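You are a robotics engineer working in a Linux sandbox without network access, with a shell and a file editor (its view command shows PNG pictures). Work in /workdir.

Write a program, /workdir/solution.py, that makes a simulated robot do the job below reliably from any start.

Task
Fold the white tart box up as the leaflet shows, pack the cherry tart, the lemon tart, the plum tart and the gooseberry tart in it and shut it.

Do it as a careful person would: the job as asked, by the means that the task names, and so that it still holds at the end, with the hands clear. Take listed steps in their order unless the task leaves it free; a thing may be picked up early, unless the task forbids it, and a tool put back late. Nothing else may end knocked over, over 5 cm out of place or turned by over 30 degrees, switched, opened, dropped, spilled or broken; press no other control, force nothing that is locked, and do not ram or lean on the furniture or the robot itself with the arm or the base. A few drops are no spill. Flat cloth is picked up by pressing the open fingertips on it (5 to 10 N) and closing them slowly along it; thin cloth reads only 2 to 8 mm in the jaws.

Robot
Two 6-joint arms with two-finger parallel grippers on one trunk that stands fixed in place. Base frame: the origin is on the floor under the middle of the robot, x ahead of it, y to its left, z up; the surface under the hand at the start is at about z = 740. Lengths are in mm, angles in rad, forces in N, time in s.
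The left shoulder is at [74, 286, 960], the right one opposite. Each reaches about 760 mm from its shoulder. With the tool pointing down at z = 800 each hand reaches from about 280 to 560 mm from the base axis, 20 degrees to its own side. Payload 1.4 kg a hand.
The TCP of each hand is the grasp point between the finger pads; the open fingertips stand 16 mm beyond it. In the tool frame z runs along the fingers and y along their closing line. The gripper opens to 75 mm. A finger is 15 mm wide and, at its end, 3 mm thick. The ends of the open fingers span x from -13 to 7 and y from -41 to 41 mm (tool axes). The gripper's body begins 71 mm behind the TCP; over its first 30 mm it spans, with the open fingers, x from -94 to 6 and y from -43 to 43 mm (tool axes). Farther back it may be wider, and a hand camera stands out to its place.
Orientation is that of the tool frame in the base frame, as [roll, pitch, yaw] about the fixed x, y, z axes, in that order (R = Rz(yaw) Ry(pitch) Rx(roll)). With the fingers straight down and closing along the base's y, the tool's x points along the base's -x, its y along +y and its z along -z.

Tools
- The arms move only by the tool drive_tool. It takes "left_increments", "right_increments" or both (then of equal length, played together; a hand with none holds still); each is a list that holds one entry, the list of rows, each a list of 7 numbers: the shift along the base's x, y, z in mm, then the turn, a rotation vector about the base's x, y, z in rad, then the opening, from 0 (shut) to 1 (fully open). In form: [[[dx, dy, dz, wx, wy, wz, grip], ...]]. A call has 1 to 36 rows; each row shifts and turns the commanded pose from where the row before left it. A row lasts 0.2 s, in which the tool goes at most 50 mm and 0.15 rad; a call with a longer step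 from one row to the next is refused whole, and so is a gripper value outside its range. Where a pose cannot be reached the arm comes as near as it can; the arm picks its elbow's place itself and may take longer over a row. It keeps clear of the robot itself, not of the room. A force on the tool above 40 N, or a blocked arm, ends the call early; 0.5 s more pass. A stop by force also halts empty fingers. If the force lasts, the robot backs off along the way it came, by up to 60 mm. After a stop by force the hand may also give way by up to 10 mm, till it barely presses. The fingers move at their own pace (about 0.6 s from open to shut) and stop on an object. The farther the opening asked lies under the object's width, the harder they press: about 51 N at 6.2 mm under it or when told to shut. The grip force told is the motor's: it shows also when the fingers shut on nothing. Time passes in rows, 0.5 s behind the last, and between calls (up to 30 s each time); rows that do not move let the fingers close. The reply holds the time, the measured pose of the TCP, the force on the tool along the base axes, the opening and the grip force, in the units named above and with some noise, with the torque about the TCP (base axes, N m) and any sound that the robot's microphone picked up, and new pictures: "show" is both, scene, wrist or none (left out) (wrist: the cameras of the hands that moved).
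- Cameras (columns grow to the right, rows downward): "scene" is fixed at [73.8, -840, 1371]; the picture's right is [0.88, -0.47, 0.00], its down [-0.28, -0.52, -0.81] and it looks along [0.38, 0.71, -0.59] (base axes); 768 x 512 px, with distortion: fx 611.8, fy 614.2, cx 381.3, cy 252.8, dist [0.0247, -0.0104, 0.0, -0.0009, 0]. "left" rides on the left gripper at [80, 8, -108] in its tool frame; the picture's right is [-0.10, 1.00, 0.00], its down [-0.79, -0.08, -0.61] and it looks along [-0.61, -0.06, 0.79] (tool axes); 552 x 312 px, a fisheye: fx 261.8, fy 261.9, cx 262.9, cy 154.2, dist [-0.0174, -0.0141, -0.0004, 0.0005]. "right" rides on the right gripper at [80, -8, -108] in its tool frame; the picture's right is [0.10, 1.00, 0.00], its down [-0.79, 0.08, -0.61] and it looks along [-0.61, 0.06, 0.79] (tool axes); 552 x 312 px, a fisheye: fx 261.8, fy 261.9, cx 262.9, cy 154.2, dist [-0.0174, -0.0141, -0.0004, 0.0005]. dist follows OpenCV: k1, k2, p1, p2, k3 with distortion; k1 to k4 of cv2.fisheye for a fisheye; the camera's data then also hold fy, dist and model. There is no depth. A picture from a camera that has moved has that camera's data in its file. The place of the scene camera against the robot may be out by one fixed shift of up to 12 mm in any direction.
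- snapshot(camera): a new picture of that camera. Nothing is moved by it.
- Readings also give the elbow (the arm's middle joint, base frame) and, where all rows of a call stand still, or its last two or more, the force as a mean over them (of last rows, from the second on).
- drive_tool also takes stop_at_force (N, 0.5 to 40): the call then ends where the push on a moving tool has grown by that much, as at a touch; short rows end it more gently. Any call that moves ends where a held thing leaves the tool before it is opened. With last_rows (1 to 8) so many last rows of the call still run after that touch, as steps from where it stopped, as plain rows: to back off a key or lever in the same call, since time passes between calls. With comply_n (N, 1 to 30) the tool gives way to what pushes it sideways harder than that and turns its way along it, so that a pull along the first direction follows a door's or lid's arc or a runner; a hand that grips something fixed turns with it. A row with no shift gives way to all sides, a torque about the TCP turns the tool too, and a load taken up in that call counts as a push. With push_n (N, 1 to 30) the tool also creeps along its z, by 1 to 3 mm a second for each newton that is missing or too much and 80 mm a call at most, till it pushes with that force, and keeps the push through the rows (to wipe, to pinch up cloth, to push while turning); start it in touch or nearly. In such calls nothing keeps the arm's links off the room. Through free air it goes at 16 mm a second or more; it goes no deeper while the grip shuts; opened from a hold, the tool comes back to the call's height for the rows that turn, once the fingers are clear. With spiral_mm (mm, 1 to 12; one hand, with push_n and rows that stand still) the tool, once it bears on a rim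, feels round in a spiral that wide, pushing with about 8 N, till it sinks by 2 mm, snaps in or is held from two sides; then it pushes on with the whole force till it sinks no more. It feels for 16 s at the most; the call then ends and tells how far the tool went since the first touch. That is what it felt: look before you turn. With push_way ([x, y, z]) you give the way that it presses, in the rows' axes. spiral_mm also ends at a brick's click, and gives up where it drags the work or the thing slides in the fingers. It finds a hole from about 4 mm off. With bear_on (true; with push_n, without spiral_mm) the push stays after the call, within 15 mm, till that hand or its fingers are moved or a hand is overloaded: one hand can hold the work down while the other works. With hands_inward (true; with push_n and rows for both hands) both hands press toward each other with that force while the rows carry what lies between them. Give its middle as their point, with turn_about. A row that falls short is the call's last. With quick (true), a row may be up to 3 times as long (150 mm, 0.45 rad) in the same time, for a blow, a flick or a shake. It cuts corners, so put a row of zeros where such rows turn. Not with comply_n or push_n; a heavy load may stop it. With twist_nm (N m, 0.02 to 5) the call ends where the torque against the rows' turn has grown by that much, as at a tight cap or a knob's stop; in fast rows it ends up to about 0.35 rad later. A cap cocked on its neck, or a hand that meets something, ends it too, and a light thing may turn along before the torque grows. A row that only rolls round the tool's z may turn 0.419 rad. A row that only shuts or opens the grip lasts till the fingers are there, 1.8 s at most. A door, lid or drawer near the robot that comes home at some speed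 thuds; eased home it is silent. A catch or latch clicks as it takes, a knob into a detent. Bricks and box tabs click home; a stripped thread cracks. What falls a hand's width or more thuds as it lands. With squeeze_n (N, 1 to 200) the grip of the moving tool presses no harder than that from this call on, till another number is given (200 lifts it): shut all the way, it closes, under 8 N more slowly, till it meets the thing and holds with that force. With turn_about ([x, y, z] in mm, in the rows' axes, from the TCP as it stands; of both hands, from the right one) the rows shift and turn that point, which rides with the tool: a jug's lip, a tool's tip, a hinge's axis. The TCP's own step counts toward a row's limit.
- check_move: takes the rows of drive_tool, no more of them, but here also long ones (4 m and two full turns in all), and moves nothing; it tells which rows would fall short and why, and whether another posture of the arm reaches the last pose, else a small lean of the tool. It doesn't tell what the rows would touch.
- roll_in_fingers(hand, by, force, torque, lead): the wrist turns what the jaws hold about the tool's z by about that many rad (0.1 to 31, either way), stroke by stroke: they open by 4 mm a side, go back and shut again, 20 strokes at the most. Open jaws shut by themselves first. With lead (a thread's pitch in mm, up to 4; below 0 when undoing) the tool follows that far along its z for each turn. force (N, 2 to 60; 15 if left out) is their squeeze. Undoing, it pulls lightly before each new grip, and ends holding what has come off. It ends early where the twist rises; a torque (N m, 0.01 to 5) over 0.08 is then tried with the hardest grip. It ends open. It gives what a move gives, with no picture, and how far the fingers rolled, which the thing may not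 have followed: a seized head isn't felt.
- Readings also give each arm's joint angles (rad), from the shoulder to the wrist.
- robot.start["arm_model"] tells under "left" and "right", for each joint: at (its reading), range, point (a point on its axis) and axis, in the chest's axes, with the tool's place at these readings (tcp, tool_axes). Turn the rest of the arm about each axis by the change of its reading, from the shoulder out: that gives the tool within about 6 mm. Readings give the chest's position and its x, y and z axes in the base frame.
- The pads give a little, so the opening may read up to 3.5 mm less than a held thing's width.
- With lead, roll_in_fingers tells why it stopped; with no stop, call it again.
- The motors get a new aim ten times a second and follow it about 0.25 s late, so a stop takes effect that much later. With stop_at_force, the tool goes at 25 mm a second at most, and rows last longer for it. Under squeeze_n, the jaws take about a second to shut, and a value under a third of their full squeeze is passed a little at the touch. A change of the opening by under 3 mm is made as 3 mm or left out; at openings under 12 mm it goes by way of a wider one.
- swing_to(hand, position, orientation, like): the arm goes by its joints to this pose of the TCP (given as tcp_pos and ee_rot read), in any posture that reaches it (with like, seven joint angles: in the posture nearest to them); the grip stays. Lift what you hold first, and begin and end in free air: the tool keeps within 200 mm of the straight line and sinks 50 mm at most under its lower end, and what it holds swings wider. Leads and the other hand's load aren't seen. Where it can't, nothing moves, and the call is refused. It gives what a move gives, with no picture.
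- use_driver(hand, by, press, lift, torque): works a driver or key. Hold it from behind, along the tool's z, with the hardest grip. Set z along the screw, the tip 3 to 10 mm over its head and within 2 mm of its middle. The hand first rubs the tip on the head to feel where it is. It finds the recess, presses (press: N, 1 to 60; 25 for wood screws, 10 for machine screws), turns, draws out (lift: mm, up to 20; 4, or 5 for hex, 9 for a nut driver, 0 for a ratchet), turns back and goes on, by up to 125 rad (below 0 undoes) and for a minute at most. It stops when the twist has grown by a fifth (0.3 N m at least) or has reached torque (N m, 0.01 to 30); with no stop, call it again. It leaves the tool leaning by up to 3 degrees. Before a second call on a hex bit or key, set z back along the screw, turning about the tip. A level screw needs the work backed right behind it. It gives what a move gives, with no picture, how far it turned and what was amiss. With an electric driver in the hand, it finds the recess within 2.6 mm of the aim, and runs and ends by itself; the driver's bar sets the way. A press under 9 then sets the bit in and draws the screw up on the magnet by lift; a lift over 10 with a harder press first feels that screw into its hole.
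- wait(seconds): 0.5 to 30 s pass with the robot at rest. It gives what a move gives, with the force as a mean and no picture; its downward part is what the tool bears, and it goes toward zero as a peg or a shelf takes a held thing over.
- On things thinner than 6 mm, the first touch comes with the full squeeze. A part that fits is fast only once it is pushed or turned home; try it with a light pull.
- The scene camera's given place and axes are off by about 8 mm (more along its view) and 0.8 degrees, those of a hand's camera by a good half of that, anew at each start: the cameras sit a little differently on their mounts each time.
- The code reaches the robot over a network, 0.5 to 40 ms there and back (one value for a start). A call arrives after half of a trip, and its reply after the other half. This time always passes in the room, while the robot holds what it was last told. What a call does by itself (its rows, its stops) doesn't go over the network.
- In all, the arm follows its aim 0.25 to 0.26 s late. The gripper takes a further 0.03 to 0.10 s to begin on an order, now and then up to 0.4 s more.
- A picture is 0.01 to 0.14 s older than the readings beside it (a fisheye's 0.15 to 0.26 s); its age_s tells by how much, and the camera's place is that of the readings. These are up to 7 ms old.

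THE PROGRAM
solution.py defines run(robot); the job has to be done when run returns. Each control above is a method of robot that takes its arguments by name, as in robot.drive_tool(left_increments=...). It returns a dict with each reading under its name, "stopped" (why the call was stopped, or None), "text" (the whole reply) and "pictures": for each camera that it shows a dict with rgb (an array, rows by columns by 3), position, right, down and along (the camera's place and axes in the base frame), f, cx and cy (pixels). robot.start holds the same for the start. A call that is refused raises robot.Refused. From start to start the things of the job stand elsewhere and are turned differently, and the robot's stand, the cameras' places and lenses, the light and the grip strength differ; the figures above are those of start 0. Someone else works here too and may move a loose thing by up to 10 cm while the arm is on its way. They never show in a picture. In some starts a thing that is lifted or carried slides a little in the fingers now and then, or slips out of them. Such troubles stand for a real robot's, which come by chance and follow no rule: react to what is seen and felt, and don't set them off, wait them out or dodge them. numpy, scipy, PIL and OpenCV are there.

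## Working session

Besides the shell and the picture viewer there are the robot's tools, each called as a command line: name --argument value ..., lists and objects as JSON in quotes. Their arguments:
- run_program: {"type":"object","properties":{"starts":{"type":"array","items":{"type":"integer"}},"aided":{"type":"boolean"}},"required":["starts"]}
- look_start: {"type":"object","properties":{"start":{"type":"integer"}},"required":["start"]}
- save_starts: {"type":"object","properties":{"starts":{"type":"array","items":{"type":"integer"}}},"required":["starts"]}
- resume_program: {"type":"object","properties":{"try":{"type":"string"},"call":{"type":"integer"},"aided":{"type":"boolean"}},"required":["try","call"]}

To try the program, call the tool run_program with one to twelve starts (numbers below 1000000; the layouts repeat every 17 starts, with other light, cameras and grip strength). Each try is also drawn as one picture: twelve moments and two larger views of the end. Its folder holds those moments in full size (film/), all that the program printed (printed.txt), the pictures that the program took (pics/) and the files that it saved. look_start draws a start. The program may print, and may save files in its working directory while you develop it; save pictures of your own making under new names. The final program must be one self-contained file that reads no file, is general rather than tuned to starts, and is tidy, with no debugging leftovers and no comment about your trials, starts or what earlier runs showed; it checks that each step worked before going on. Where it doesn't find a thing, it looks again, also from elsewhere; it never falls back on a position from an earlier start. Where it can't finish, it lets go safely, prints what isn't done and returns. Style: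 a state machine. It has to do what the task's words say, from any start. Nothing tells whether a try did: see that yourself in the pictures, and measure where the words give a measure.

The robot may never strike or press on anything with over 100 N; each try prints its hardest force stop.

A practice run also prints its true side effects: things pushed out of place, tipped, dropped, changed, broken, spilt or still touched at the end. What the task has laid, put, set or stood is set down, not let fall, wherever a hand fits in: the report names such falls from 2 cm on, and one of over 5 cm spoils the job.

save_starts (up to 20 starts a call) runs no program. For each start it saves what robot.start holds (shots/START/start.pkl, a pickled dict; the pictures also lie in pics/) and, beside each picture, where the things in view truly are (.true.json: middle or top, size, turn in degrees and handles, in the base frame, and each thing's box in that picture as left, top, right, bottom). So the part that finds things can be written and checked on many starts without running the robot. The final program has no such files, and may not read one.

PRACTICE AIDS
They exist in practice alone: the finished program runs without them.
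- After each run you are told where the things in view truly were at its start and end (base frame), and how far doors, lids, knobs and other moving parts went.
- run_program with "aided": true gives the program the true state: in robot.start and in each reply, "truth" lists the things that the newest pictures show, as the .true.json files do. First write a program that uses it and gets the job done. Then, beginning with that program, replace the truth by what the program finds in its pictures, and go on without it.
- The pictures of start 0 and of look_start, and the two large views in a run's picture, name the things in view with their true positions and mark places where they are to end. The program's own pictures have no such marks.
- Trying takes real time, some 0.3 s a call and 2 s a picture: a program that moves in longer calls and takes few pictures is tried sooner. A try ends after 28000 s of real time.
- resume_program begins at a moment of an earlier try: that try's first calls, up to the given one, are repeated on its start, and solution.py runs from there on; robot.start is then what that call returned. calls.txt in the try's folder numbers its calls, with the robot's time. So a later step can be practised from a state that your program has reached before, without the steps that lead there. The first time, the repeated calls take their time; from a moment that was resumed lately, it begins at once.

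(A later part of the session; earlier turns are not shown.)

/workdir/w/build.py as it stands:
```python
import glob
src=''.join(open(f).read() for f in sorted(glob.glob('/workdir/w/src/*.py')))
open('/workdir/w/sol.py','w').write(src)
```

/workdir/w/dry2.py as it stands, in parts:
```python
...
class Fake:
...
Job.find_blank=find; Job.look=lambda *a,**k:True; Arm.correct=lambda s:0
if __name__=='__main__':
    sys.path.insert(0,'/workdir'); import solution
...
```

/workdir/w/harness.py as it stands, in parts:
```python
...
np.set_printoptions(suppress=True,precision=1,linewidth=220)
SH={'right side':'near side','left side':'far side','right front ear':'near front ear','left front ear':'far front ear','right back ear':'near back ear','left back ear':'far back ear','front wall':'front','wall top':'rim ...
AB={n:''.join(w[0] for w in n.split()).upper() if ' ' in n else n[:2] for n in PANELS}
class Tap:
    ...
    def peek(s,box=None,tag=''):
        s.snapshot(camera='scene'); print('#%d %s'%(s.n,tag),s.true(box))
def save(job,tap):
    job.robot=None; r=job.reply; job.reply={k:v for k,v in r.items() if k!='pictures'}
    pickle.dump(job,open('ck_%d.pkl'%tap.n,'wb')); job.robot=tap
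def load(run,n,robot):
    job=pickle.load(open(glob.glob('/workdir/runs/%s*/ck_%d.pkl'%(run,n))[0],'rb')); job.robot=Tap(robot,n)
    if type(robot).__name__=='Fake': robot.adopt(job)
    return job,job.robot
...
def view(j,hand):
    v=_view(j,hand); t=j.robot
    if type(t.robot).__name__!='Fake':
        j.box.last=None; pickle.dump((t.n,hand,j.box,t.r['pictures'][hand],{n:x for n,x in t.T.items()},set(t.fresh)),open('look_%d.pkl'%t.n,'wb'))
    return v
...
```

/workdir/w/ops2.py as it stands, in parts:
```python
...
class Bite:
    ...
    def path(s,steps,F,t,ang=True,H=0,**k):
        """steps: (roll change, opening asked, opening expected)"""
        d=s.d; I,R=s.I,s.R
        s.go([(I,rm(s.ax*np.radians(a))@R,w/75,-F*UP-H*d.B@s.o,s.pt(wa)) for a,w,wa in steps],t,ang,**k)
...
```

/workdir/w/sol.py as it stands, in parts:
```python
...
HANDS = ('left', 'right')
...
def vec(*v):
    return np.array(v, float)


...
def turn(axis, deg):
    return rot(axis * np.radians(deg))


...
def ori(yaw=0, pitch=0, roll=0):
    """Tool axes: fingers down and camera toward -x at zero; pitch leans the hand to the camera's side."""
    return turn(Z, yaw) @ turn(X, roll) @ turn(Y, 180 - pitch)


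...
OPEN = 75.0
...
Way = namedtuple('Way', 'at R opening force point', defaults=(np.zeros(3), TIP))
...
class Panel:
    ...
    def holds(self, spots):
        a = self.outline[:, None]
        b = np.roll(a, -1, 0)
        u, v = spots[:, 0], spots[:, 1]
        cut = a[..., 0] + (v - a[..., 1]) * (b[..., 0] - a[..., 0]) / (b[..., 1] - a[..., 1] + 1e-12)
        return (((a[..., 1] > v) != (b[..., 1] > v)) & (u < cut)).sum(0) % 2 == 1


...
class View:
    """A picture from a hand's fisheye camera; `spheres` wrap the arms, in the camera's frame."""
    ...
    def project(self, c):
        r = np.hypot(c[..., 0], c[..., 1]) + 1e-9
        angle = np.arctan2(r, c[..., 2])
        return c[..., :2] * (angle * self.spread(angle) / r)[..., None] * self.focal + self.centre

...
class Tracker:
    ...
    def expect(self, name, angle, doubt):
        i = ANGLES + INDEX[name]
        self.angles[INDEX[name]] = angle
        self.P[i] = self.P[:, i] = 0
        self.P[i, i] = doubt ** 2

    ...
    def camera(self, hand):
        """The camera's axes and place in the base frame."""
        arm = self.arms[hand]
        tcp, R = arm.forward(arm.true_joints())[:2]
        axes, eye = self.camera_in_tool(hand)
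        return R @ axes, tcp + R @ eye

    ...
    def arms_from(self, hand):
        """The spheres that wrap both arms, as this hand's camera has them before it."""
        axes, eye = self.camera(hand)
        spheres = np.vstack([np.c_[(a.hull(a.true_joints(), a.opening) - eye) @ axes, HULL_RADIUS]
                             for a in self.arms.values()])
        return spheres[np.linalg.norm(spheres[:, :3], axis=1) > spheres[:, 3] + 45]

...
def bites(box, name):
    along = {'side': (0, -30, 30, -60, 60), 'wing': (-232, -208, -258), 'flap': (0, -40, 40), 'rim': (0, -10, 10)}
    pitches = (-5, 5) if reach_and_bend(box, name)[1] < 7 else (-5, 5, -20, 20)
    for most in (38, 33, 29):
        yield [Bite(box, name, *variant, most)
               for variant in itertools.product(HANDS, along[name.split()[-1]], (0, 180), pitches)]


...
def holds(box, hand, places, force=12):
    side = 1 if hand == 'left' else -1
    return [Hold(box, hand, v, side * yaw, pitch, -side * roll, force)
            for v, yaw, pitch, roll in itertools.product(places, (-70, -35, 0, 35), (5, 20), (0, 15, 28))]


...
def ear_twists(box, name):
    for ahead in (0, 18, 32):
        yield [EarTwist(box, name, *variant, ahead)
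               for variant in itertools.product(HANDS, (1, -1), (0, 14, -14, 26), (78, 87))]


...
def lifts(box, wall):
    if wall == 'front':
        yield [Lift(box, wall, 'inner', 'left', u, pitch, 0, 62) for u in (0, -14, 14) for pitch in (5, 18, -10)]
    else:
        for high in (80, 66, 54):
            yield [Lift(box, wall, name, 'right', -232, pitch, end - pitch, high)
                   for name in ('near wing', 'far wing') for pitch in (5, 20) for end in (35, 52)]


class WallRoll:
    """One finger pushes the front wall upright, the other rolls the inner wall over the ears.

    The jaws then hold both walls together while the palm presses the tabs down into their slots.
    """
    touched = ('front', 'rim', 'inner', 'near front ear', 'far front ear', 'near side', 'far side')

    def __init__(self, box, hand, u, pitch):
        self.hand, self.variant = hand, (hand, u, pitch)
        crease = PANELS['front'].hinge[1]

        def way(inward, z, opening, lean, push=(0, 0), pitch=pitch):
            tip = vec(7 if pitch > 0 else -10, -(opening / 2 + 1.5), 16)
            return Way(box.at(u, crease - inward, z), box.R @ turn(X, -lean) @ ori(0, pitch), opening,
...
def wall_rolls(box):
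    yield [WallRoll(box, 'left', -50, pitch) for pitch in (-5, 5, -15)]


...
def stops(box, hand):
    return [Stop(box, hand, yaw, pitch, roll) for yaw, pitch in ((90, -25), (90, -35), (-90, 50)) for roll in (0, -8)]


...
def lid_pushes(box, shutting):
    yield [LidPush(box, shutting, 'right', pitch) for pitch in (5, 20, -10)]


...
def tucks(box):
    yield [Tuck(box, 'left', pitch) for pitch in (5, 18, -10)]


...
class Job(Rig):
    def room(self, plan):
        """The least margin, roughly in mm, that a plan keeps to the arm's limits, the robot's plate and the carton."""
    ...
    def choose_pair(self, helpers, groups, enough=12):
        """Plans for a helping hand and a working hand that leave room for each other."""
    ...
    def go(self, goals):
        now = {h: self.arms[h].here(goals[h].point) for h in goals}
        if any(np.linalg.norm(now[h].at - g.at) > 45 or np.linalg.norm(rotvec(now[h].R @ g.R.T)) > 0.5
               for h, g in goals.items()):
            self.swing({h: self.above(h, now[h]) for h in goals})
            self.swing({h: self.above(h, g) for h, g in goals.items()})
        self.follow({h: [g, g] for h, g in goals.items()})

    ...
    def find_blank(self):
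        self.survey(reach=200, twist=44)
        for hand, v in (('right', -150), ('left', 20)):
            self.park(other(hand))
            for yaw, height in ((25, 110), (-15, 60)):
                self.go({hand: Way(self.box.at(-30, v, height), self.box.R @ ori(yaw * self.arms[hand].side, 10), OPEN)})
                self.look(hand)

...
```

View /workdir/w/m.png

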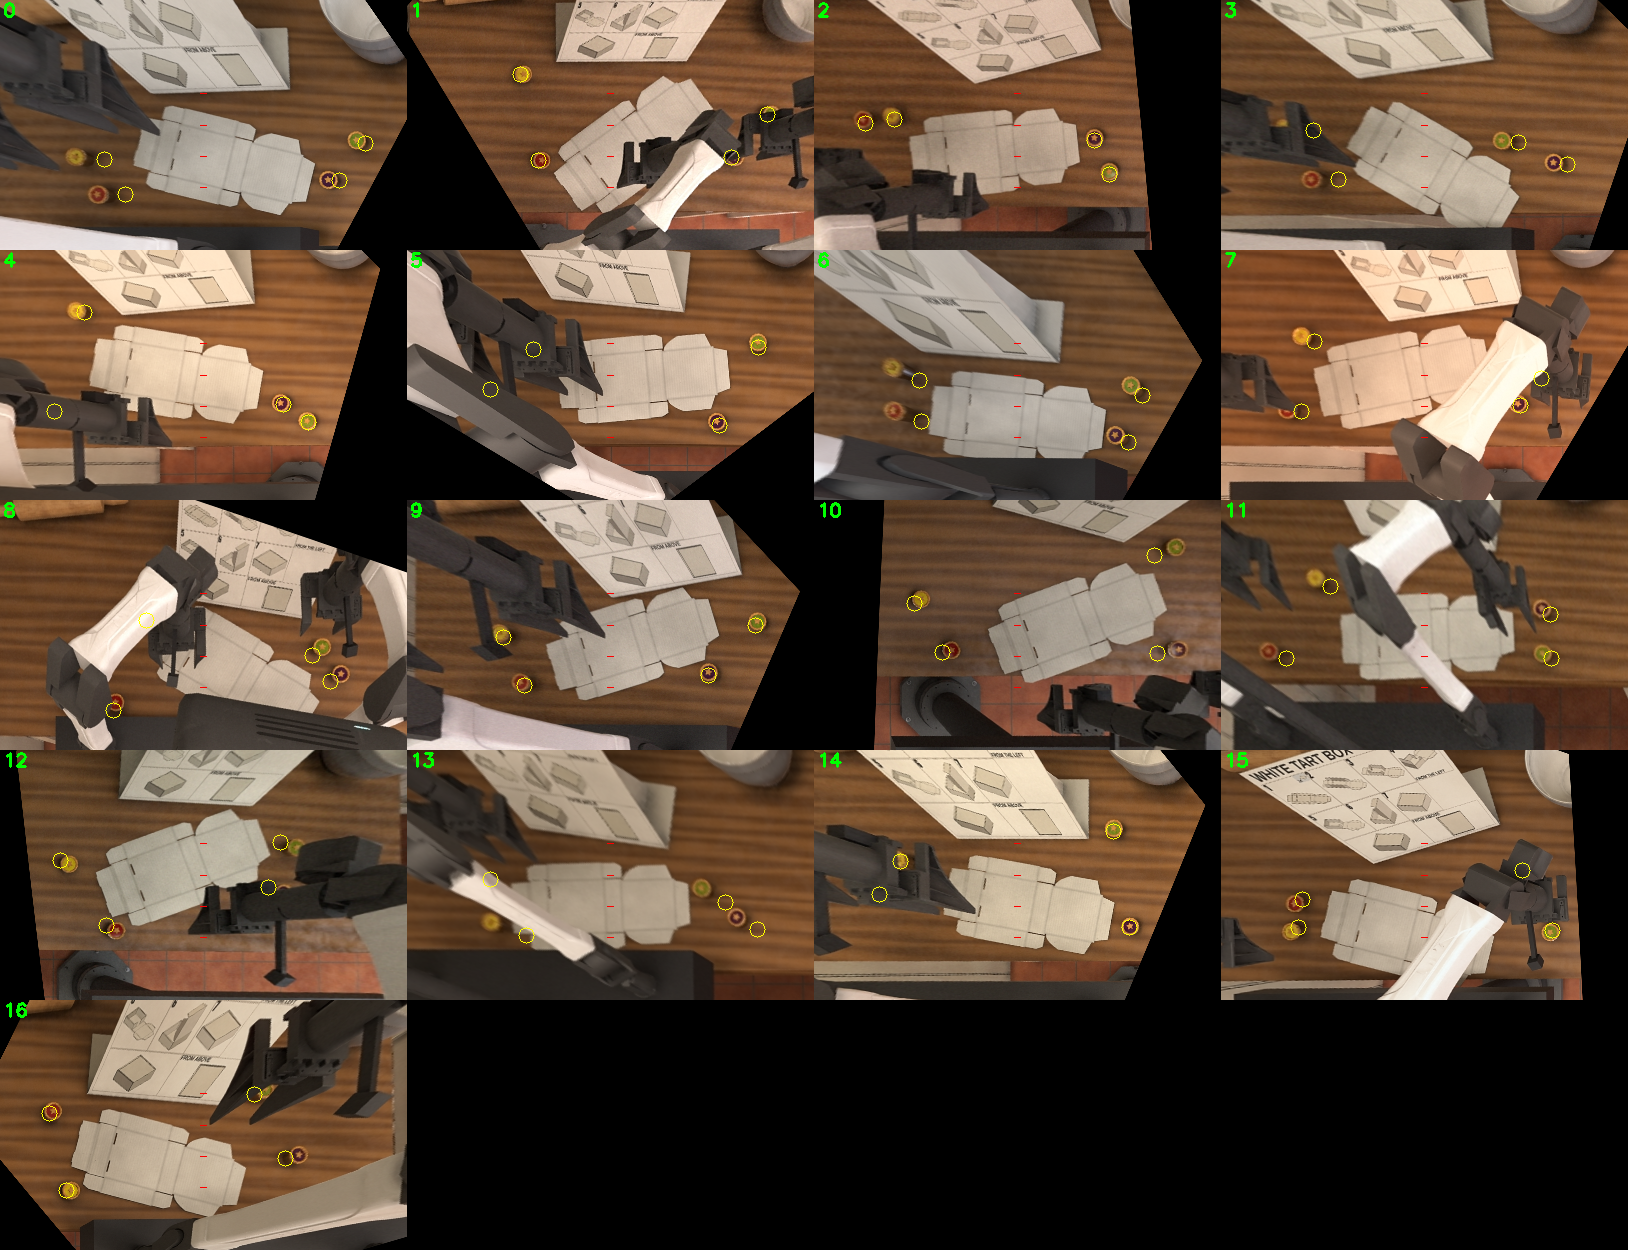

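```bash
cd /workdir/w; cat > feas2.py <<'E'
import sys; sys.path.insert(0,'/workdir/w')
from dry2 import *
import io,contextlib
def best(j,groups):
    m=-9
    for g in groups:
        m=max([m]+[j.room(p) for p in g])
        if m>12: break
    return m
def pair(j,helpers,groups):
    f=io.StringIO()
    try:
        with contextlib.redirect_stdout(f): j.choose_pair(helpers,groups)
        return float(f.getvalue().split()[1])
    except Trouble: return -9
def rooms(j,cx,cy,yaw):
    box=j.box; box.origin=vec(cx,cy,740); box.R=turn(Z,yaw); box.angles[:]=0; o={}
    def S(**k):
        for n,a in k.items(): box.expect(n.replace('_',' '),a,1)
    for n in ('far side','near side'):
        o[AB[n]]=best(j,bites(box,n)); box.expect(n,45,1); o[AB[n]]=min(o[AB[n]],best(j,bites(box,n))); box.expect(n,77,1)
    for n in ('far back ear','far front ear','near back ear','near front ear'):
        o[AB[n]]=pair(j,lambda hand: holds(box, hand, (40, 112, 170) if hand == 'left' else (-40, -120, -230)),ear_twists(box,n)); box.expect(n,85,1)
    o['rim']=best(j,bites(box,'rim')); S(rim=8,inner=72)
    o['lf']=pair(j,lambda hand: holds(box, hand, (-30,-50), 15), lifts(box,'front')); S(front=37,inner=60)
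    o['roll']=pair(j,lambda hand: holds(box, hand, (-30, -50), 17), wall_rolls(box)); S(front=90,rim=80,inner=99,near_side=89,far_side=89,near_front_ear=90,far_front_ear=90)
    for n in ('far wing','near wing','flap'):
        o[AB[n]]=best(j,bites(box,n)); box.expect(n,86 if n!='flap' else 58,1)
    o['lb']=pair(j,lambda hand: holds(box, hand, (20,35), 15), lifts(box,'back')); S(back=20)
    o['raise']=pair(j,lambda hand: [h for h in holds(box, hand, (45,), 15) if abs(h.variant[4]) > 20],lid_pushes(box, False)); S(back=44,lid=18)
    o['shut']=pair(j,lambda hand: stops(box, hand), lid_pushes(box, True)); o['tuck']=best(j,tucks(box))
    return o
if __name__=='__main__':
    j=Job(Fake(14)); first=True
    for yaw in eval(sys.argv[1]):
        for cx in eval(sys.argv[2]):
            for cy in eval(sys.argv[3]):
                t=time.time(); o=rooms(j,cx,cy,yaw)
                if first: print(' '*14+''.join('%6s'%k for k in o)); first=False
                print('%4d %4d %4d'%(yaw,cx,cy)+''.join('%6.0f'%v for v in o.values()),'  min %.0f (%.0fs)'%(min(o.values()),time.time()-t),flush=True)
E
export OMP_NUM_THREADS=1 OPENBLAS_NUM_THREADS=1
(python feas2.py "[0]" "[340,370,400,430,460]" "[-90,-30,30,90,150,220]" > f0.txt 2>&1 &) ; sleep 2; (python feas2.py "[-15,15]" "[340,370,400,430]" "[-30,30,90,150]" > f1.txt 2>&1 &) ; sleep 200; cat f0.txt f1.txt
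```

```text
                  FS    NS   FBE   FFE   NBE   NFE   rim    lf  roll    FW    NW    fl    lb raise  shut  tuck
   0  340  -90    22     4    40    37    20    34    15    22    22    23    16    31    22     8    27    40   min 4 (5s)
   0  340  -30    22     4    40    40    20    31    17    28    24    23    16    31    22     8    27    40   min 4 (4s)
   0  340   30    22     4    40    40    13    20    19    27    26    23    17    30    21     8    27    40   min 4 (8s)
   0  340   90    22     4    35    40    19    20    22    27    27    23    17    28    18     8    27    40   min 4 (4s)
   0  340  150    23     4    17    40    19    20    24    27    25    22    17    26    17     8    27    40   min 4 (5s)
   0  340  220    23     4    32    39    19    20    25    26    23    21    17    23    31     8    27    40   min 4 (8s)
   0  370  -90    21    23    40    10    40    17    15    16    21    22    27    31    22     8    27    40   min 8 (8s)
   0  370  -30    20    23    40    40    37    40    16    26    23    22    27    31    22     8    27    40   min 8 (8s)
   0  370   30    20    23    40    40    25    33    19    27    24    22    27    30    20     8    27    40   min 8 (5s)
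   0  370   90    21    23    -9    40    35    40    21    27    26    21    26    29    17     8    27    40   min -9 (5s)
   0  370  150    21    23    -9    40    34    40    23    27    27    21    25    27    17     8    27    40   min -9 (4s)
   0  370  220    21    22    24    39    35    39    24    26    23    19    23    24    30     8    27    40   min 8 (3s)
   0  400  -90    19    22    29    -9    39    19    14    16    -9    20    26    30    22     8    27    40   min -9 (4s)
   0  400  -30    18    22    35    30    37    13    16    26    21    20    26    30    22     8    27    40   min 8 (3s)
   0  400   30    18    22    30    34    26    33    18    27    23    20    25    29    19     8    27    40   min 8 (3s)
   0  400   90    19    22    -9    28    36    40    20    27    24    20    25    27    17     8    27    40   min -9 (4s)
   0  400  150    19    22    -9    16    38    39    22    27    25    19    24    25    36     8    27    40   min -9 (6s)
   0  400  220    19    21    -9    17    37    38    23    25    22    16    22    23    30     8    27    40   min -9 (5s)
   0  430  -90    17    21    38    -9    38    24    18    18    -9    18    25    28    22     8    27    40   min -9 (4s)
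   0  430  -30    15    18    39    -9    37    17    15    23    -9    18    25    28    22     8    27    40   min -9 (4s)
   0  430   30    15    18    -9    40    33    40    17    26    19    18    25    27    19     8    27    40   min -9 (5s)
   0  430   90    17    21    -9    39    38    39    19    24    22    18    23    26    17     8    27    40   min -9 (4s)
   0  430  150    18    21    -9    34    38    38    20    27    23    17    22    24    36     8    27    40   min -9 (4s)
   0  430  220    18    20    -9    37    37    37    21    25    21    -9    21    22    28     8    27    40   min -9 (5s)
   0  460  -90    11    14    35    -9    38    24    -9    18    -9    17    23    26    22     8    27    40   min -9 (4s)
   0  460  -30     2    16    -9    -9    38    23    17    19    -9    17    23    26    22     8    27    40   min -9 (4s)
   0  460   30     2    16    -9    -9    36    39    16    26    -9    17    23    26    20     8    27    40   min -9 (4s)
   0  460   90    11    14    -9    36    38    39    18    24     3    15    22    25    17     8    27    40   min -9 (5s)
   0  460  150    15    14    -9    33    37    38    19    25    15     7    21    23    35     8    27    40   min -9 (4s)
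   0  460  220    16    23    -9    -9    36    37    20    21    17    -9    19    20    -9     8    27    40   min -9 (4s)
                  FS    NS   FBE   FFE   NBE   NFE   rim    lf  roll    FW    NW    fl    lb raise  shut  tuck
 -15  340  -30    24    22    40    13     4    40    18    26    22    28    -9    14    17     8    26    40   min -9 (4s)
 -15  340   30    22    22    40    24     4    40    21    26    24    28    -5    16    17     8    26    40   min -5 (4s)
 -15  340   90    20    22    22    28    -9    40    23    24    26    29    -9    15    30     8    26    40   min -9 (10s)
 -15  340  150    21    21    26    40    -9    40    24    27    25    28    -9    13    32     8    26    40   min -9 (5s)
 -15  370  -30    22    25    40    26    17    40    18    27    13    26     1    25    17     8    26    40   min 1 (4s)
 -15  370   30    21    24    35    40    17    40    20    26    23    27     1    23    30     8    26    40   min 1 (4s)
 -15  370   90    19    23    -9    40    17    40    22    27    24    27     1    22    30     8    26    40   min -9 (4s)
 -15  370  150    19    22     3    19    17    40    23    27    24    26     1    20    19     8    26    40   min 1 (8s)
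 -15  400  -30    21    24    39    -9    40    40    17    26    -9    24    22    30    17     8    27    40   min -9 (4s)
 -15  400   30    19    23    27    40    40    40    19    25    14    25    23    29    17     8    27    40   min 8 (4s)
 -15  400   90    17    22     7    40    40    40    20    26    22    25    23    27    17     8    27    40   min 7 (5s)
 -15  400  150    18    21    -9    40    39    40    21    27    23    24    23    25    30     8    27    40   min -9 (5s)
 -15  430  -30    19    23    38    -9    40    40    16    26    -9    23    27    31    17     8    27    40   min -9 (4s)
 -15  430   30    -9    22    30    -9    40    40    18    25    -9    23    27    29    17     8    27    40   min -9 (3s)
 -15  430   90    12    22    -9    -9    40    40    19    23     5    23    27    27    17     8    27    40   min -9 (4s)
 -15  430  150    16    23    -9    -9    39    40    20    23    21    23    26    25    30     8    27    40   min -9 (4s)
  15  340  -30    22    22    25    40    40     3    15    28    26    20    26    29    22     8    27    40   min 3 (4s)
  15  340   30    24    22    13    40    40     3    17    28    27    19    25    29    22     8    27    40   min 3 (4s)
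  15  340   90    25    22    27    40    32     3    20    27    27    18    24    28    22     8    27    40   min 3 (5s)
  15  340  150    25    21    26    39    40     3    22    27    27    17    23    26    20     8    27    40   min 3 (5s)
  15  370  -30    21    24    40    36    40    16    15    16    25    18    25    28    22     8    27    40   min 8 (4s)
  15  370   30    22    25    25    40    40    16    17    28    26    17    24    27    22     8    27    40   min 8 (3s)
  15  370   90    23    25    -9    39    27    16    19    27    27    17    23    26    22     8    27    40   min -9 (6s)
  15  370  150    23    24    -9    38    21    13    21    27    27    12    22    25    21     8    27    40   min -9 (4s)
  15  400  -30    19    23    40    28    40    18    14    17    23    17    23    26    22     8    27    40   min 8 (4s)
  15  400   30    21    24    -9    39    40    18    16    28    25    16    22    26    22     8    27    40   min -9 (5s)
  15  400   90    21    24    -9    39    37    18    19    27    26    12    22    25    22     8    27    40   min -9 (4s)
  15  400  150    22    23    -9    38    26    38    21    27    26    -4    21    23    22     8    27    40   min -9 (4s)
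  15  430  -30    -9    22    -9    32    40    24    17    16    21    12    22    24    24     8    27    40   min -9 (4s)
  15  430   30    19    23    -9    38    40    24    16    26    23    -9    21    24    22     8    27    40   min -9 (4s)
  15  430   90    20    23    -9    38    40    24    18    27    24    -9    20    23    22     8    27    40   min -9 (3s)
  15  430  150    20    22    -9    37    27    37    20    27    25    -9    19    22    20     8    27    40   min -9 (4s)
```

```bash
cd /workdir; cat > solution.py <<'E'
import sys; sys.path.insert(0,'/workdir/w')
from harness import *
def run(robot):
    tap=Tap(robot); Tap.strict=False; j=Job(tap); box=j.box
    j.find_blank(); tap.peek(box); save(j,tap)
    for x,y,z,yaw,pitch in ((330,190,930,-10,-12),(330,400,950,20,0),(450,380,950,0,20)):
        j.go({h:Way(vec(x,y*a.side,z),ori(yaw*a.side,pitch),OPEN) for h,a in j.arms.items()})
        for h in HANDS: j.view(h)
    for n,h in (('cherry tart','left'),('gooseberry tart','right')):
        if n in tap.T:
            c=vec(*tap.T[n]['centre']); d=c-j.arms[h].root; yaw=np.degrees(np.arctan2(d[1],d[0])); pitch=np.interp(np.hypot(*d[:2]),(400,680),(10,48))
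            for z in (90,35):
                j.go({h:Way(c+z*Z,ori(yaw,pitch),OPEN)}); j.view(h)
    save(j,tap)
E
cd w; python dry2.py 10 12 | grep -v "^\[" | tail
```

```text
#1  [471, -92] y20 est [471, -92] y20.0
Traceback (most recent call last):
  File "/workdir/w/dry2.py", line 39, in <module>
    try: solution.run(f)
         ~~~~~~~~~~~~^^^
  File "/workdir/solution.py", line 5, in run
    j.find_blank(); tap.peek(box); save(j,tap)
                                   ~~~~^^^^^^^
  File "/workdir/w/harness.py", line 38, in save
    job.robot=None; r=job.reply; job.reply={k:v for k,v in r.items() if k!='pictures'}
                      ^^^^^^^^^
AttributeError: 'Job' object has no attribute 'reply'
```

run_program --starts '[8,10,12,16]' --aided true

```text
start 8: the program ran to its end; ended at 72 s after 59 calls; force stops 0; side effects: none; picture: runs/078_start8/film.png
truly, at the start (base frame, mm): white tart box middle [358.0, -24.0, 741.0], turned 150.0 degrees; cherry tart middle [227.0, 286.0, 750.0], turned 148.0 degrees; white tart box inside top [357.0, -25.0, 743.0], turned 150.0 degrees; lemon tart middle [513.0, 181.0, 750.0], turned -129.0 degrees; plum tart middle [320.0, -409.0, 750.0], turned -8.0 degrees; gooseberry tart middle [402.0, -350.0, 750.0], turned -74.0 degrees; white tart box left lid wing middle [330.0, -265.0, 741.0], turned to 0.0 degrees (shut 90.0, open 0.0); white tart box right side middle [265.0, 30.0, 741.0], turned to -0.0 degrees (shut 90.0, open 0.0); white tart box right front ear middle [322.0, 127.0, 741.0], turned to -0.0 degrees (shut 90.0, open 0.0); white tart box left back ear middle [395.0, -174.0, 741.0], turned to 0.0 degrees (shut 90.0, open 0.0); white tart box lid middle [248.0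, -214.0, 741.0], turned to 0.0 degrees (shut 90.0, open 0.0); white tart box back wall middle [302.0, -121.0, 741.0], turned to -0.0 degrees (shut 90.0, open 0.0); white tart box front wall middle [414.0, 73.0, 741.0], turned to -0.0 degrees (shut 90.0, open 0.0); white tart box lid flap middle [197.0, -302.0, 741.0], turned to 0.0 degrees (shut 90.0, open 0.0); white tart box right back ear middle [209.0, -67.0, 741.0], turned to 0.0 degrees (shut 90.0, open 0.0); white tart box wall top middle [429.0, 98.0, 741.0], turned to -0.0 degrees (shut 90.0, open 0.0)
truly, at the end (base frame, mm): white tart box middle [358.0, -24.0, 741.0], turned 150.0 degrees; cherry tart middle [227.0, 286.0, 750.0], turned 148.0 degrees; white tart box inside top [357.0, -25.0, 743.0], turned 150.0 degrees; lemon tart middle [513.0, 181.0, 750.0], turned -129.0 degrees; plum tart middle [320.0, -409.0, 750.0], turned -8.0 degrees; gooseberry tart middle [402.0, -350.0, 750.0], turned -74.0 degrees; white tart box left lid wing middle [330.0, -265.0, 741.0], turned to 0.0 degrees (shut 90.0, open 0.0); white tart box left back ear middle [395.0, -174.0, 741.0], turned to 0.0 degrees (shut 90.0, open 0.0); white tart box lid flap middle [197.0, -302.0, 741.0], turned to 0.0 degrees (shut 90.0, open 0.0); white tart box lid middle [248.0, -214.0, 741.0], turned to 0.0 degrees (shut 90.0, open 0.0); white tart box right front ear middle [322.0, 127.0, 741.0], turned to -0.0 degrees (shut 90.0, open 0.0); white tart box back wall middle [302.0, -121.0, 741.0], turned to -0.0 degrees (shut 90.0, open 0.0); white tart box inner wall middle [443.0, 123.0, 741.0], turned to -0.0 degrees (shut 90.0, open 0.0); white tart box right side middle [265.0, 30.0, 741.0], turned to -0.0 degrees (shut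 90.0, open 0.0); white tart box wall top middle [429.0, 98.0, 741.0], turned to -0.0 degrees (shut 90.0, open 0.0); white tart box front wall middle [414.0, 73.0, 741.0], turned to -0.0 degrees (shut 90.0, open 0.0)
truly, parts that move: white tart box left lid wing turns from 90 (shut) to 0 (open) degrees: 0 at the start, 0 to 0 on the way, 0 at the end; white tart box right side turns from 90 (shut) to 0 (open) degrees: -0 at the start, -0 to -0 on the way, -0 at the end; white tart box right front ear turns from 90 (shut) to 0 (open) degrees: -0 at the start, -0 to -0 on the way, -0 at the end; white tart box left back ear turns from 90 (shut) to 0 (open) degrees: 0 at the start, 0 to 0 on the way, 0 at the end; white tart box lid turns from 90 (shut) to 0 (open) degrees: 0 at the start, 0 to 0 on the way, 0 at the end; white tart box back wall turns from 90 (shut) to 0 (open) degrees: -0 at the start, -0 to -0 on the way, -0 at the end; white tart box front wall turns from 90 (shut) to 0 (open) degrees: -0 at the start, -0 to -0 on the way, -0 at the end; white tart box lid flap turns from 90 (shut) to 0 (open) degrees: 0 at the start, 0 to 0 on the way, 0 at the end
#28  [357, -26] y-30 est [355, -18] y-28.8
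  #45 >> None left hand out of reach, approached as far as the arm can: row 19 (row 19: the arm would meet the robot's body; short by 6.0 mm and 0.0 rad)
  #46 >> None left hand out of reach, approached as far as the arm can: row 1 (row 1: the arm would meet the robot's body; short by 28.0 mm and 0.017 rad)
  #49 >> None left hand out of reach, approached as far as the arm can: row 1 (row 1: the arm would meet the robot's body; short by 10.0 mm and 0.0 rad)
  #50 >> None left hand out of reach, approached as far as the arm can: row 1 (row 1: the arm would meet the robot's body; short by 28.0 mm and 0.017 rad)

start 10: the program ran to its end; ended at 74 s after 60 calls; force stops 0; side effects: none; picture: runs/078_start10/film.png
truly, at the start (base frame, mm): white tart box middle [470.0, -90.0, 741.0], turned -160.0 degrees; cherry tart middle [412.0, 238.0, 750.0], turned 17.0 degrees; white tart box inside top [470.0, -92.0, 743.0], turned -160.0 degrees; lemon tart middle [570.0, 330.0, 750.0], turned -44.0 degrees; plum tart middle [409.0, -449.0, 750.0], turned -56.0 degrees; gooseberry tart middle [722.0, -441.0, 750.0], turned -77.0 degrees; white tart box right back ear middle [407.0, -232.0, 741.0], turned to 0.0 degrees (shut 90.0, open 0.0); white tart box right front ear middle [331.0, -21.0, 741.0], turned to -0.0 degrees (shut 90.0, open 0.0); white tart box right side middle [369.0, -127.0, 741.0], turned to 0.0 degrees (shut 90.0, open 0.0); white tart box inner wall middle [412.0, 69.0, 741.0], turned to -0.0 degrees (shut 90.0, open 0.0); white tart box wall top middle [422.0, 43.0, 741.0], turned to -0.0 degrees (shut 90.0, open 0.0); white tart box front wall middle [431.0, 16.0, 741.0], turned to -0.0 degrees (shut 90.0, open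 0.0); white tart box right lid wing middle [454.0, -332.0, 741.0], turned to 0.0 degrees (shut 90.0, open 0.0); white tart box back wall middle [508.0, -196.0, 741.0], turned to -0.0 degrees (shut 90.0, open 0.0); white tart box lid middle [544.0, -296.0, 741.0], turned to 0.0 degrees (shut 90.0, open 0.0); white tart box left front ear middle [532.0, 52.0, 741.0], turned to -0.0 degrees (shut 90.0, open 0.0)
truly, at the end (base frame, mm): white tart box middle [470.0, -90.0, 741.0], turned -160.0 degrees; cherry tart middle [412.0, 238.0, 750.0], turned 17.0 degrees; white tart box inside top [470.0, -92.0, 743.0], turned -160.0 degrees; lemon tart middle [570.0, 330.0, 750.0], turned -44.0 degrees; plum tart middle [409.0, -449.0, 750.0], turned -56.0 degrees; gooseberry tart middle [722.0, -441.0, 750.0], turned -77.0 degrees; white tart box lid flap middle [579.0, -392.0, 741.0], turned to 0.0 degrees (shut 90.0, open 0.0); white tart box inner wall middle [412.0, 69.0, 741.0], turned to -0.0 degrees (shut 90.0, open 0.0); white tart box wall top middle [422.0, 43.0, 741.0], turned to -0.0 degrees (shut 90.0, open 0.0); white tart box left lid wing middle [636.0, -266.0, 741.0], turned to 0.0 degrees (shut 90.0, open 0.0); white tart box left front ear middle [532.0, 52.0, 741.0], turned to -0.0 degrees (shut 90.0, open 0.0); white tart box front wall middle [431.0, 16.0, 741.0], turned to -0.0 degrees (shut 90.0, open 0.0); white tart box lid middle [544.0, -296.0, 741.0], turned to 0.0 degrees (shut 90.0, open 0.0); white tart box right front ear middle [331.0, -21.0, 741.0], turned to -0.0 degrees (shut 90.0, open 0.0); white tart box right lid wing middle [454.0, -332.0, 741.0], turned to 0.0 degrees (shut 90.0, open 0.0); stoneware mixing bowl middle [955.0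, -610.0, 802.0], turned -90.0 degrees
truly, parts that move: white tart box right back ear turns from 90 (shut) to 0 (open) degrees: 0 at the start, 0 to 0 on the way, 0 at the end; white tart box right front ear turns from 90 (shut) to 0 (open) degrees: -0 at the start, -0 to -0 on the way, -0 at the end; white tart box right side turns from 90 (shut) to 0 (open) degrees: 0 at the start, 0 to 0 on the way, 0 at the end; white tart box inner wall turns from 90 (shut) to 0 (open) degrees: -0 at the start, -0 to -0 on the way, -0 at the end; white tart box wall top turns from 90 (shut) to 0 (open) degrees: -0 at the start, -0 to -0 on the way, -0 at the end; white tart box front wall turns from 90 (shut) to 0 (open) degrees: -0 at the start, -0 to -0 on the way, -0 at the end; white tart box right lid wing turns from 90 (shut) to 0 (open) degrees: 0 at the start, 0 to 0 on the way, 0 at the end; white tart box back wall turns from 90 (shut) to 0 (open) degrees: -0 at the start, -0 to -0 on the way, -0 at the end
#29  [471, -92] y20 est [458, -87] y21.3

start 12: the program ran to its end; ended at 76 s after 59 calls; force stops 0; side effects: none; picture: runs/078_start12/film.png
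truly, at the start (base frame, mm): white tart box middle [521.0, 157.0, 741.0], turned -160.0 degrees; cherry tart middle [339.0, 308.0, 750.0], turned -178.0 degrees; white tart box inside top [521.0, 156.0, 743.0], turned -160.0 degrees; lemon tart middle [546.0, 456.0, 750.0], turned 28.0 degrees; plum tart middle [461.0, -209.0, 750.0], turned -110.0 degrees; gooseberry tart middle [603.0, -246.0, 750.0], turned -129.0 degrees; white tart box right front ear middle [381.0, 225.0, 741.0], turned to -0.0 degrees (shut 90.0, open 0.0); white tart box right side middle [420.0, 120.0, 741.0], turned to -0.0 degrees (shut 90.0, open 0.0); white tart box front wall middle [482.0, 263.0, 741.0], turned to -0.0 degrees (shut 90.0, open 0.0); white tart box wall top middle [472.0, 290.0, 741.0], turned to -0.0 degrees (shut 90.0, open 0.0); white tart box inner wall middle [462.0, 316.0, 741.0], turned to -0.0 degrees (shut 90.0, open 0.0); white tart box right back ear middle [459.0, 15.0, 741.0], turned to 0.0 degrees (shut 90.0, open 0.0); white tart box left front ear middle [582.0, 300.0, 741.0], turned to -0.0 degrees (shut 90.0, open 0.0); white tart box back wall middle [560.0, 52.0, 741.0], turned to -0.0 degrees (shut 90.0, open 0.0); white tart box left side middle [621.0, 195.0, 741.0], turned to -0.0 degrees (shut 90.0, open 0.0); white tart box right lid wing middle [507.0, -85.0, 741.0], turned to 0.0 degrees (shut 90.0, open 0.0)
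truly, at the end (base frame, mm): white tart box middle [521.0, 157.0, 741.0], turned -160.0 degrees; cherry tart middle [339.0, 308.0, 750.0], turned -178.0 degrees; white tart box inside top [521.0, 156.0, 743.0], turned -160.0 degrees; lemon tart middle [546.0, 456.0, 750.0], turned 28.0 degrees; plum tart middle [461.0, -209.0, 750.0], turned -110.0 degrees; gooseberry tart middle [603.0, -246.0, 750.0], turned -129.0 degrees; white tart box right front ear middle [381.0, 225.0, 741.0], turned to -0.0 degrees (shut 90.0, open 0.0); white tart box lid flap middle [633.0, -144.0, 741.0], turned to 0.0 degrees (shut 90.0, open 0.0); white tart box inner wall middle [462.0, 316.0, 741.0], turned to -0.0 degrees (shut 90.0, open 0.0); white tart box wall top middle [472.0, 290.0, 741.0], turned to -0.0 degrees (shut 90.0, open 0.0); white tart box front wall middle [482.0, 263.0, 741.0], turned to -0.0 degrees (shut 90.0, open 0.0); white tart box right lid wing middle [507.0, -85.0, 741.0], turned to 0.0 degrees (shut 90.0, open 0.0); white tart box lid middle [597.0, -48.0, 741.0], turned to 0.0 degrees (shut 90.0, open 0.0); white tart box right side middle [420.0, 120.0, 741.0], turned to -0.0 degrees (shut 90.0, open 0.0); white tart box left front ear middle [582.0, 300.0, 741.0], turned to -0.0 degrees (shut 90.0, open 0.0); white tart box left lid wing middle [689.0, -18.0, 741.0], turned to 0.0 degrees (shut 90.0, open 0.0)
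truly, parts that move: white tart box right front ear turns from 90 (shut) to 0 (open) degrees: -0 at the start, -0 to -0 on the way, -0 at the end; white tart box right side turns from 90 (shut) to 0 (open) degrees: -0 at the start, -0 to -0 on the way, -0 at the end; white tart box front wall turns from 90 (shut) to 0 (open) degrees: -0 at the start, -0 to -0 on the way, -0 at the end; white tart box wall top turns from 90 (shut) to 0 (open) degrees: -0 at the start, -0 to -0 on the way, -0 at the end; white tart box inner wall turns from 90 (shut) to 0 (open) degrees: -0 at the start, -0 to -0 on the way, -0 at the end; white tart box right back ear turns from 90 (shut) to 0 (open) degrees: 0 at the start, 0 to 0 on the way, 0 at the end; white tart box left front ear turns from 90 (shut) to 0 (open) degrees: -0 at the start, -0 to -0 on the way, -0 at the end; white tart box back wall turns from 90 (shut) to 0 (open) degrees: -0 at the start, -0 to -0 on the way, -0 at the end
#28  [522, 155] y20 est [518, 158] y21.0

start 16: the program ran to its end; ended at 71 s after 59 calls; force stops 0; side effects: none; picture: runs/078_start16/film.png
truly, at the start (base frame, mm): white tart box middle [396.0, 222.0, 741.0], turned 165.0 degrees; cherry tart middle [537.0, 492.0, 750.0], turned 75.0 degrees; white tart box inside top [395.0, 220.0, 743.0], turned 165.0 degrees; lemon tart middle [290.0, 438.0, 750.0], turned 157.0 degrees; plum tart middle [393.0, -265.0, 750.0], turned 60.0 degrees; gooseberry tart middle [598.0, -164.0, 750.0], turned -82.0 degrees; white tart box right side middle [292.0, 250.0, 741.0], turned to -0.0 degrees (shut 90.0, open 0.0); white tart box right front ear middle [322.0, 359.0, 741.0], turned to -0.0 degrees (shut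 90.0, open 0.0); white tart box right back ear middle [263.0, 143.0, 741.0], turned to 0.0 degrees (shut 90.0, open 0.0); white tart box front wall middle [425.0, 330.0, 741.0], turned to -0.0 degrees (shut 90.0, open 0.0); white tart box back wall middle [366.0, 114.0, 741.0], turned to -0.0 degrees (shut 90.0, open 0.0); white tart box wall top middle [433.0, 358.0, 741.0], turned to -0.0 degrees (shut 90.0, open 0.0); white tart box inner wall middle [440.0, 386.0, 741.0], turned to -0.0 degrees (shut 90.0, open 0.0); white tart box left side middle [499.0, 194.0, 741.0], turned to -0.0 degrees (shut 90.0, open 0.0); white tart box lid flap middle [311.0, -88.0, 741.0], turned to 0.0 degrees (shut 90.0, open 0.0); white tart box right lid wing middle [243.0, 33.0, 741.0], turned to 0.0 degrees (shut 90.0, open 0.0)
truly, at the end (base frame, mm): white tart box middle [396.0, 222.0, 741.0], turned 165.0 degrees; cherry tart middle [537.0, 492.0, 750.0], turned 75.0 degrees; white tart box inside top [395.0, 220.0, 743.0], turned 165.0 degrees; lemon tart middle [290.0, 438.0, 750.0], turned 157.0 degrees; plum tart middle [393.0, -265.0, 750.0], turned 60.0 degrees; gooseberry tart middle [598.0, -164.0, 750.0], turned -82.0 degrees; white tart box inner wall middle [440.0, 386.0, 741.0], turned to -0.0 degrees (shut 90.0, open 0.0); white tart box wall top middle [433.0, 358.0, 741.0], turned to -0.0 degrees (shut 90.0, open 0.0); white tart box front wall middle [425.0, 330.0, 741.0], turned to -0.0 degrees (shut 90.0, open 0.0); white tart box left front ear middle [529.0, 302.0, 741.0], turned to -0.0 degrees (shut 90.0, open 0.0); white tart box left lid wing middle [430.0, -18.0, 741.0], turned to 0.0 degrees (shut 90.0, open 0.0); white tart box right front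 ear middle [322.0, 359.0, 741.0], turned to -0.0 degrees (shut 90.0, open 0.0); white tart box left back ear middle [469.0, 86.0, 741.0], turned to 0.0 degrees (shut 90.0, open 0.0); white tart box lid flap middle [311.0, -88.0, 741.0], turned to 0.0 degrees (shut 90.0, open 0.0); white tart box lid middle [338.0, 11.0, 741.0], turned to 0.0 degrees (shut 90.0, open 0.0); white tart box left side middle [499.0, 194.0, 741.0], turned to -0.0 degrees (shut 90.0, open 0.0)
truly, parts that move: white tart box right side turns from 90 (shut) to 0 (open) degrees: -0 at the start, -0 to -0 on the way, -0 at the end; white tart box right front ear turns from 90 (shut) to 0 (open) degrees: -0 at the start, -0 to -0 on the way, -0 at the end; white tart box right back ear turns from 90 (shut) to 0 (open) degrees: 0 at the start, 0 to 0 on the way, 0 at the end; white tart box front wall turns from 90 (shut) to 0 (open) degrees: -0 at the start, -0 to -0 on the way, -0 at the end; white tart box back wall turns from 90 (shut) to 0 (open) degrees: -0 at the start, -0 to -0 on the way, -0 at the end; white tart box wall top turns from 90 (shut) to 0 (open) degrees: -0 at the start, -0 to -0 on the way, -0 at the end; white tart box inner wall turns from 90 (shut) to 0 (open) degrees: -0 at the start, -0 to -0 on the way, -0 at the end; white tart box left side turns from 90 (shut) to 0 (open) degrees: -0 at the start, -0 to -0 on the way, -0 at the end
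#28  [396, 220] y-15 est [394, 211] y-16.2
```

```bash
ls /workdir/runs | tail -5
```

```text
077_start14
078_start10
078_start12
078_start16
078_start8
```

```bash
cd /workdir/w; cat > t20.py <<'E'
from harness import *
def looks(run):
    fs=sorted(glob.glob('/workdir/runs/%s/look_*.pkl'%run),key=lambda f:int(f.split('_')[-1][:-4]))
    for f in fs:
        n,h,box,pic,T,fresh=pickle.load(open(f,'rb')); yield n,h,box,View(pic,box.arms_from(h)),T,fresh
def top(box,h,v,z=740,k=3.0,img=None):
    xs,ys=np.arange(850,120,-k),np.arange(650,-650,-k); A,e=box.camera(h)
    G=np.dstack([*np.meshgrid(xs,ys,indexing='ij'),np.full((len(xs),len(ys)),z)]); c=(G-e)@A; px=np.float32(v.project(c)); px[c[...,2]<0]=-9
    return cv2.remap(np.where(v.hidden[...,None]>0,0,v.rgb[:,:,::-1]) if img is None else img,px,None,cv2.INTER_LINEAR)
if __name__=='__main__':
    rows=[]
    for s in (8,10,12,16):
        L=list(looks('078_start%d'%s)); print(s,[(x[0],x[1][0]) for x in L])
        rows.append(np.hstack([np.maximum(top(L[i][2],L[i][1],L[i][3])*(np.arange(434)<217)[None,:,None],top(L[i+1][2],L[i+1][1],L[i+1][3])*(np.arange(434)>=217)[None,:,None]) for i in (0,6,8,10)]))
    cv2.imwrite('m.png',np.uint8(np.vstack(rows)))
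    cv2.imwrite('m2.png',np.vstack([np.hstack([x[3].rgb[:,:,::-1] for x in list(looks('078_start%d'%s))[-3:]]) for s in (8,10,12,16)]))
E
python t20.py
```

```text
8 [(4, 'l'), (5, 'r'), (12, 'r'), (16, 'r'), (23, 'l'), (27, 'l'), (32, 'l'), (33, 'r'), (37, 'l'), (38, 'r'), (42, 'l'), (43, 'r'), (47, 'l'), (51, 'l'), (55, 'r'), (59, 'r')]
10 [(4, 'l'), (5, 'r'), (12, 'r'), (16, 'r'), (24, 'l'), (28, 'l'), (33, 'l'), (34, 'r'), (38, 'l'), (39, 'r'), (43, 'l'), (44, 'r'), (48, 'l'), (52, 'l'), (56, 'r'), (60, 'r')]
12 [(4, 'l'), (5, 'r'), (12, 'r'), (16, 'r'), (23, 'l'), (27, 'l'), (32, 'l'), (33, 'r'), (37, 'l'), (38, 'r'), (42, 'l'), (43, 'r'), (47, 'l'), (51, 'l'), (55, 'r'), (59, 'r')]
16 [(4, 'l'), (5, 'r'), (12, 'r'), (16, 'r'), (23, 'l'), (27, 'l'), (32, 'l'), (33, 'r'), (37, 'l'), (38, 'r'), (42, 'l'), (43, 'r'), (47, 'l'), (51, 'l'), (55, 'r'), (59, 'r')]
```

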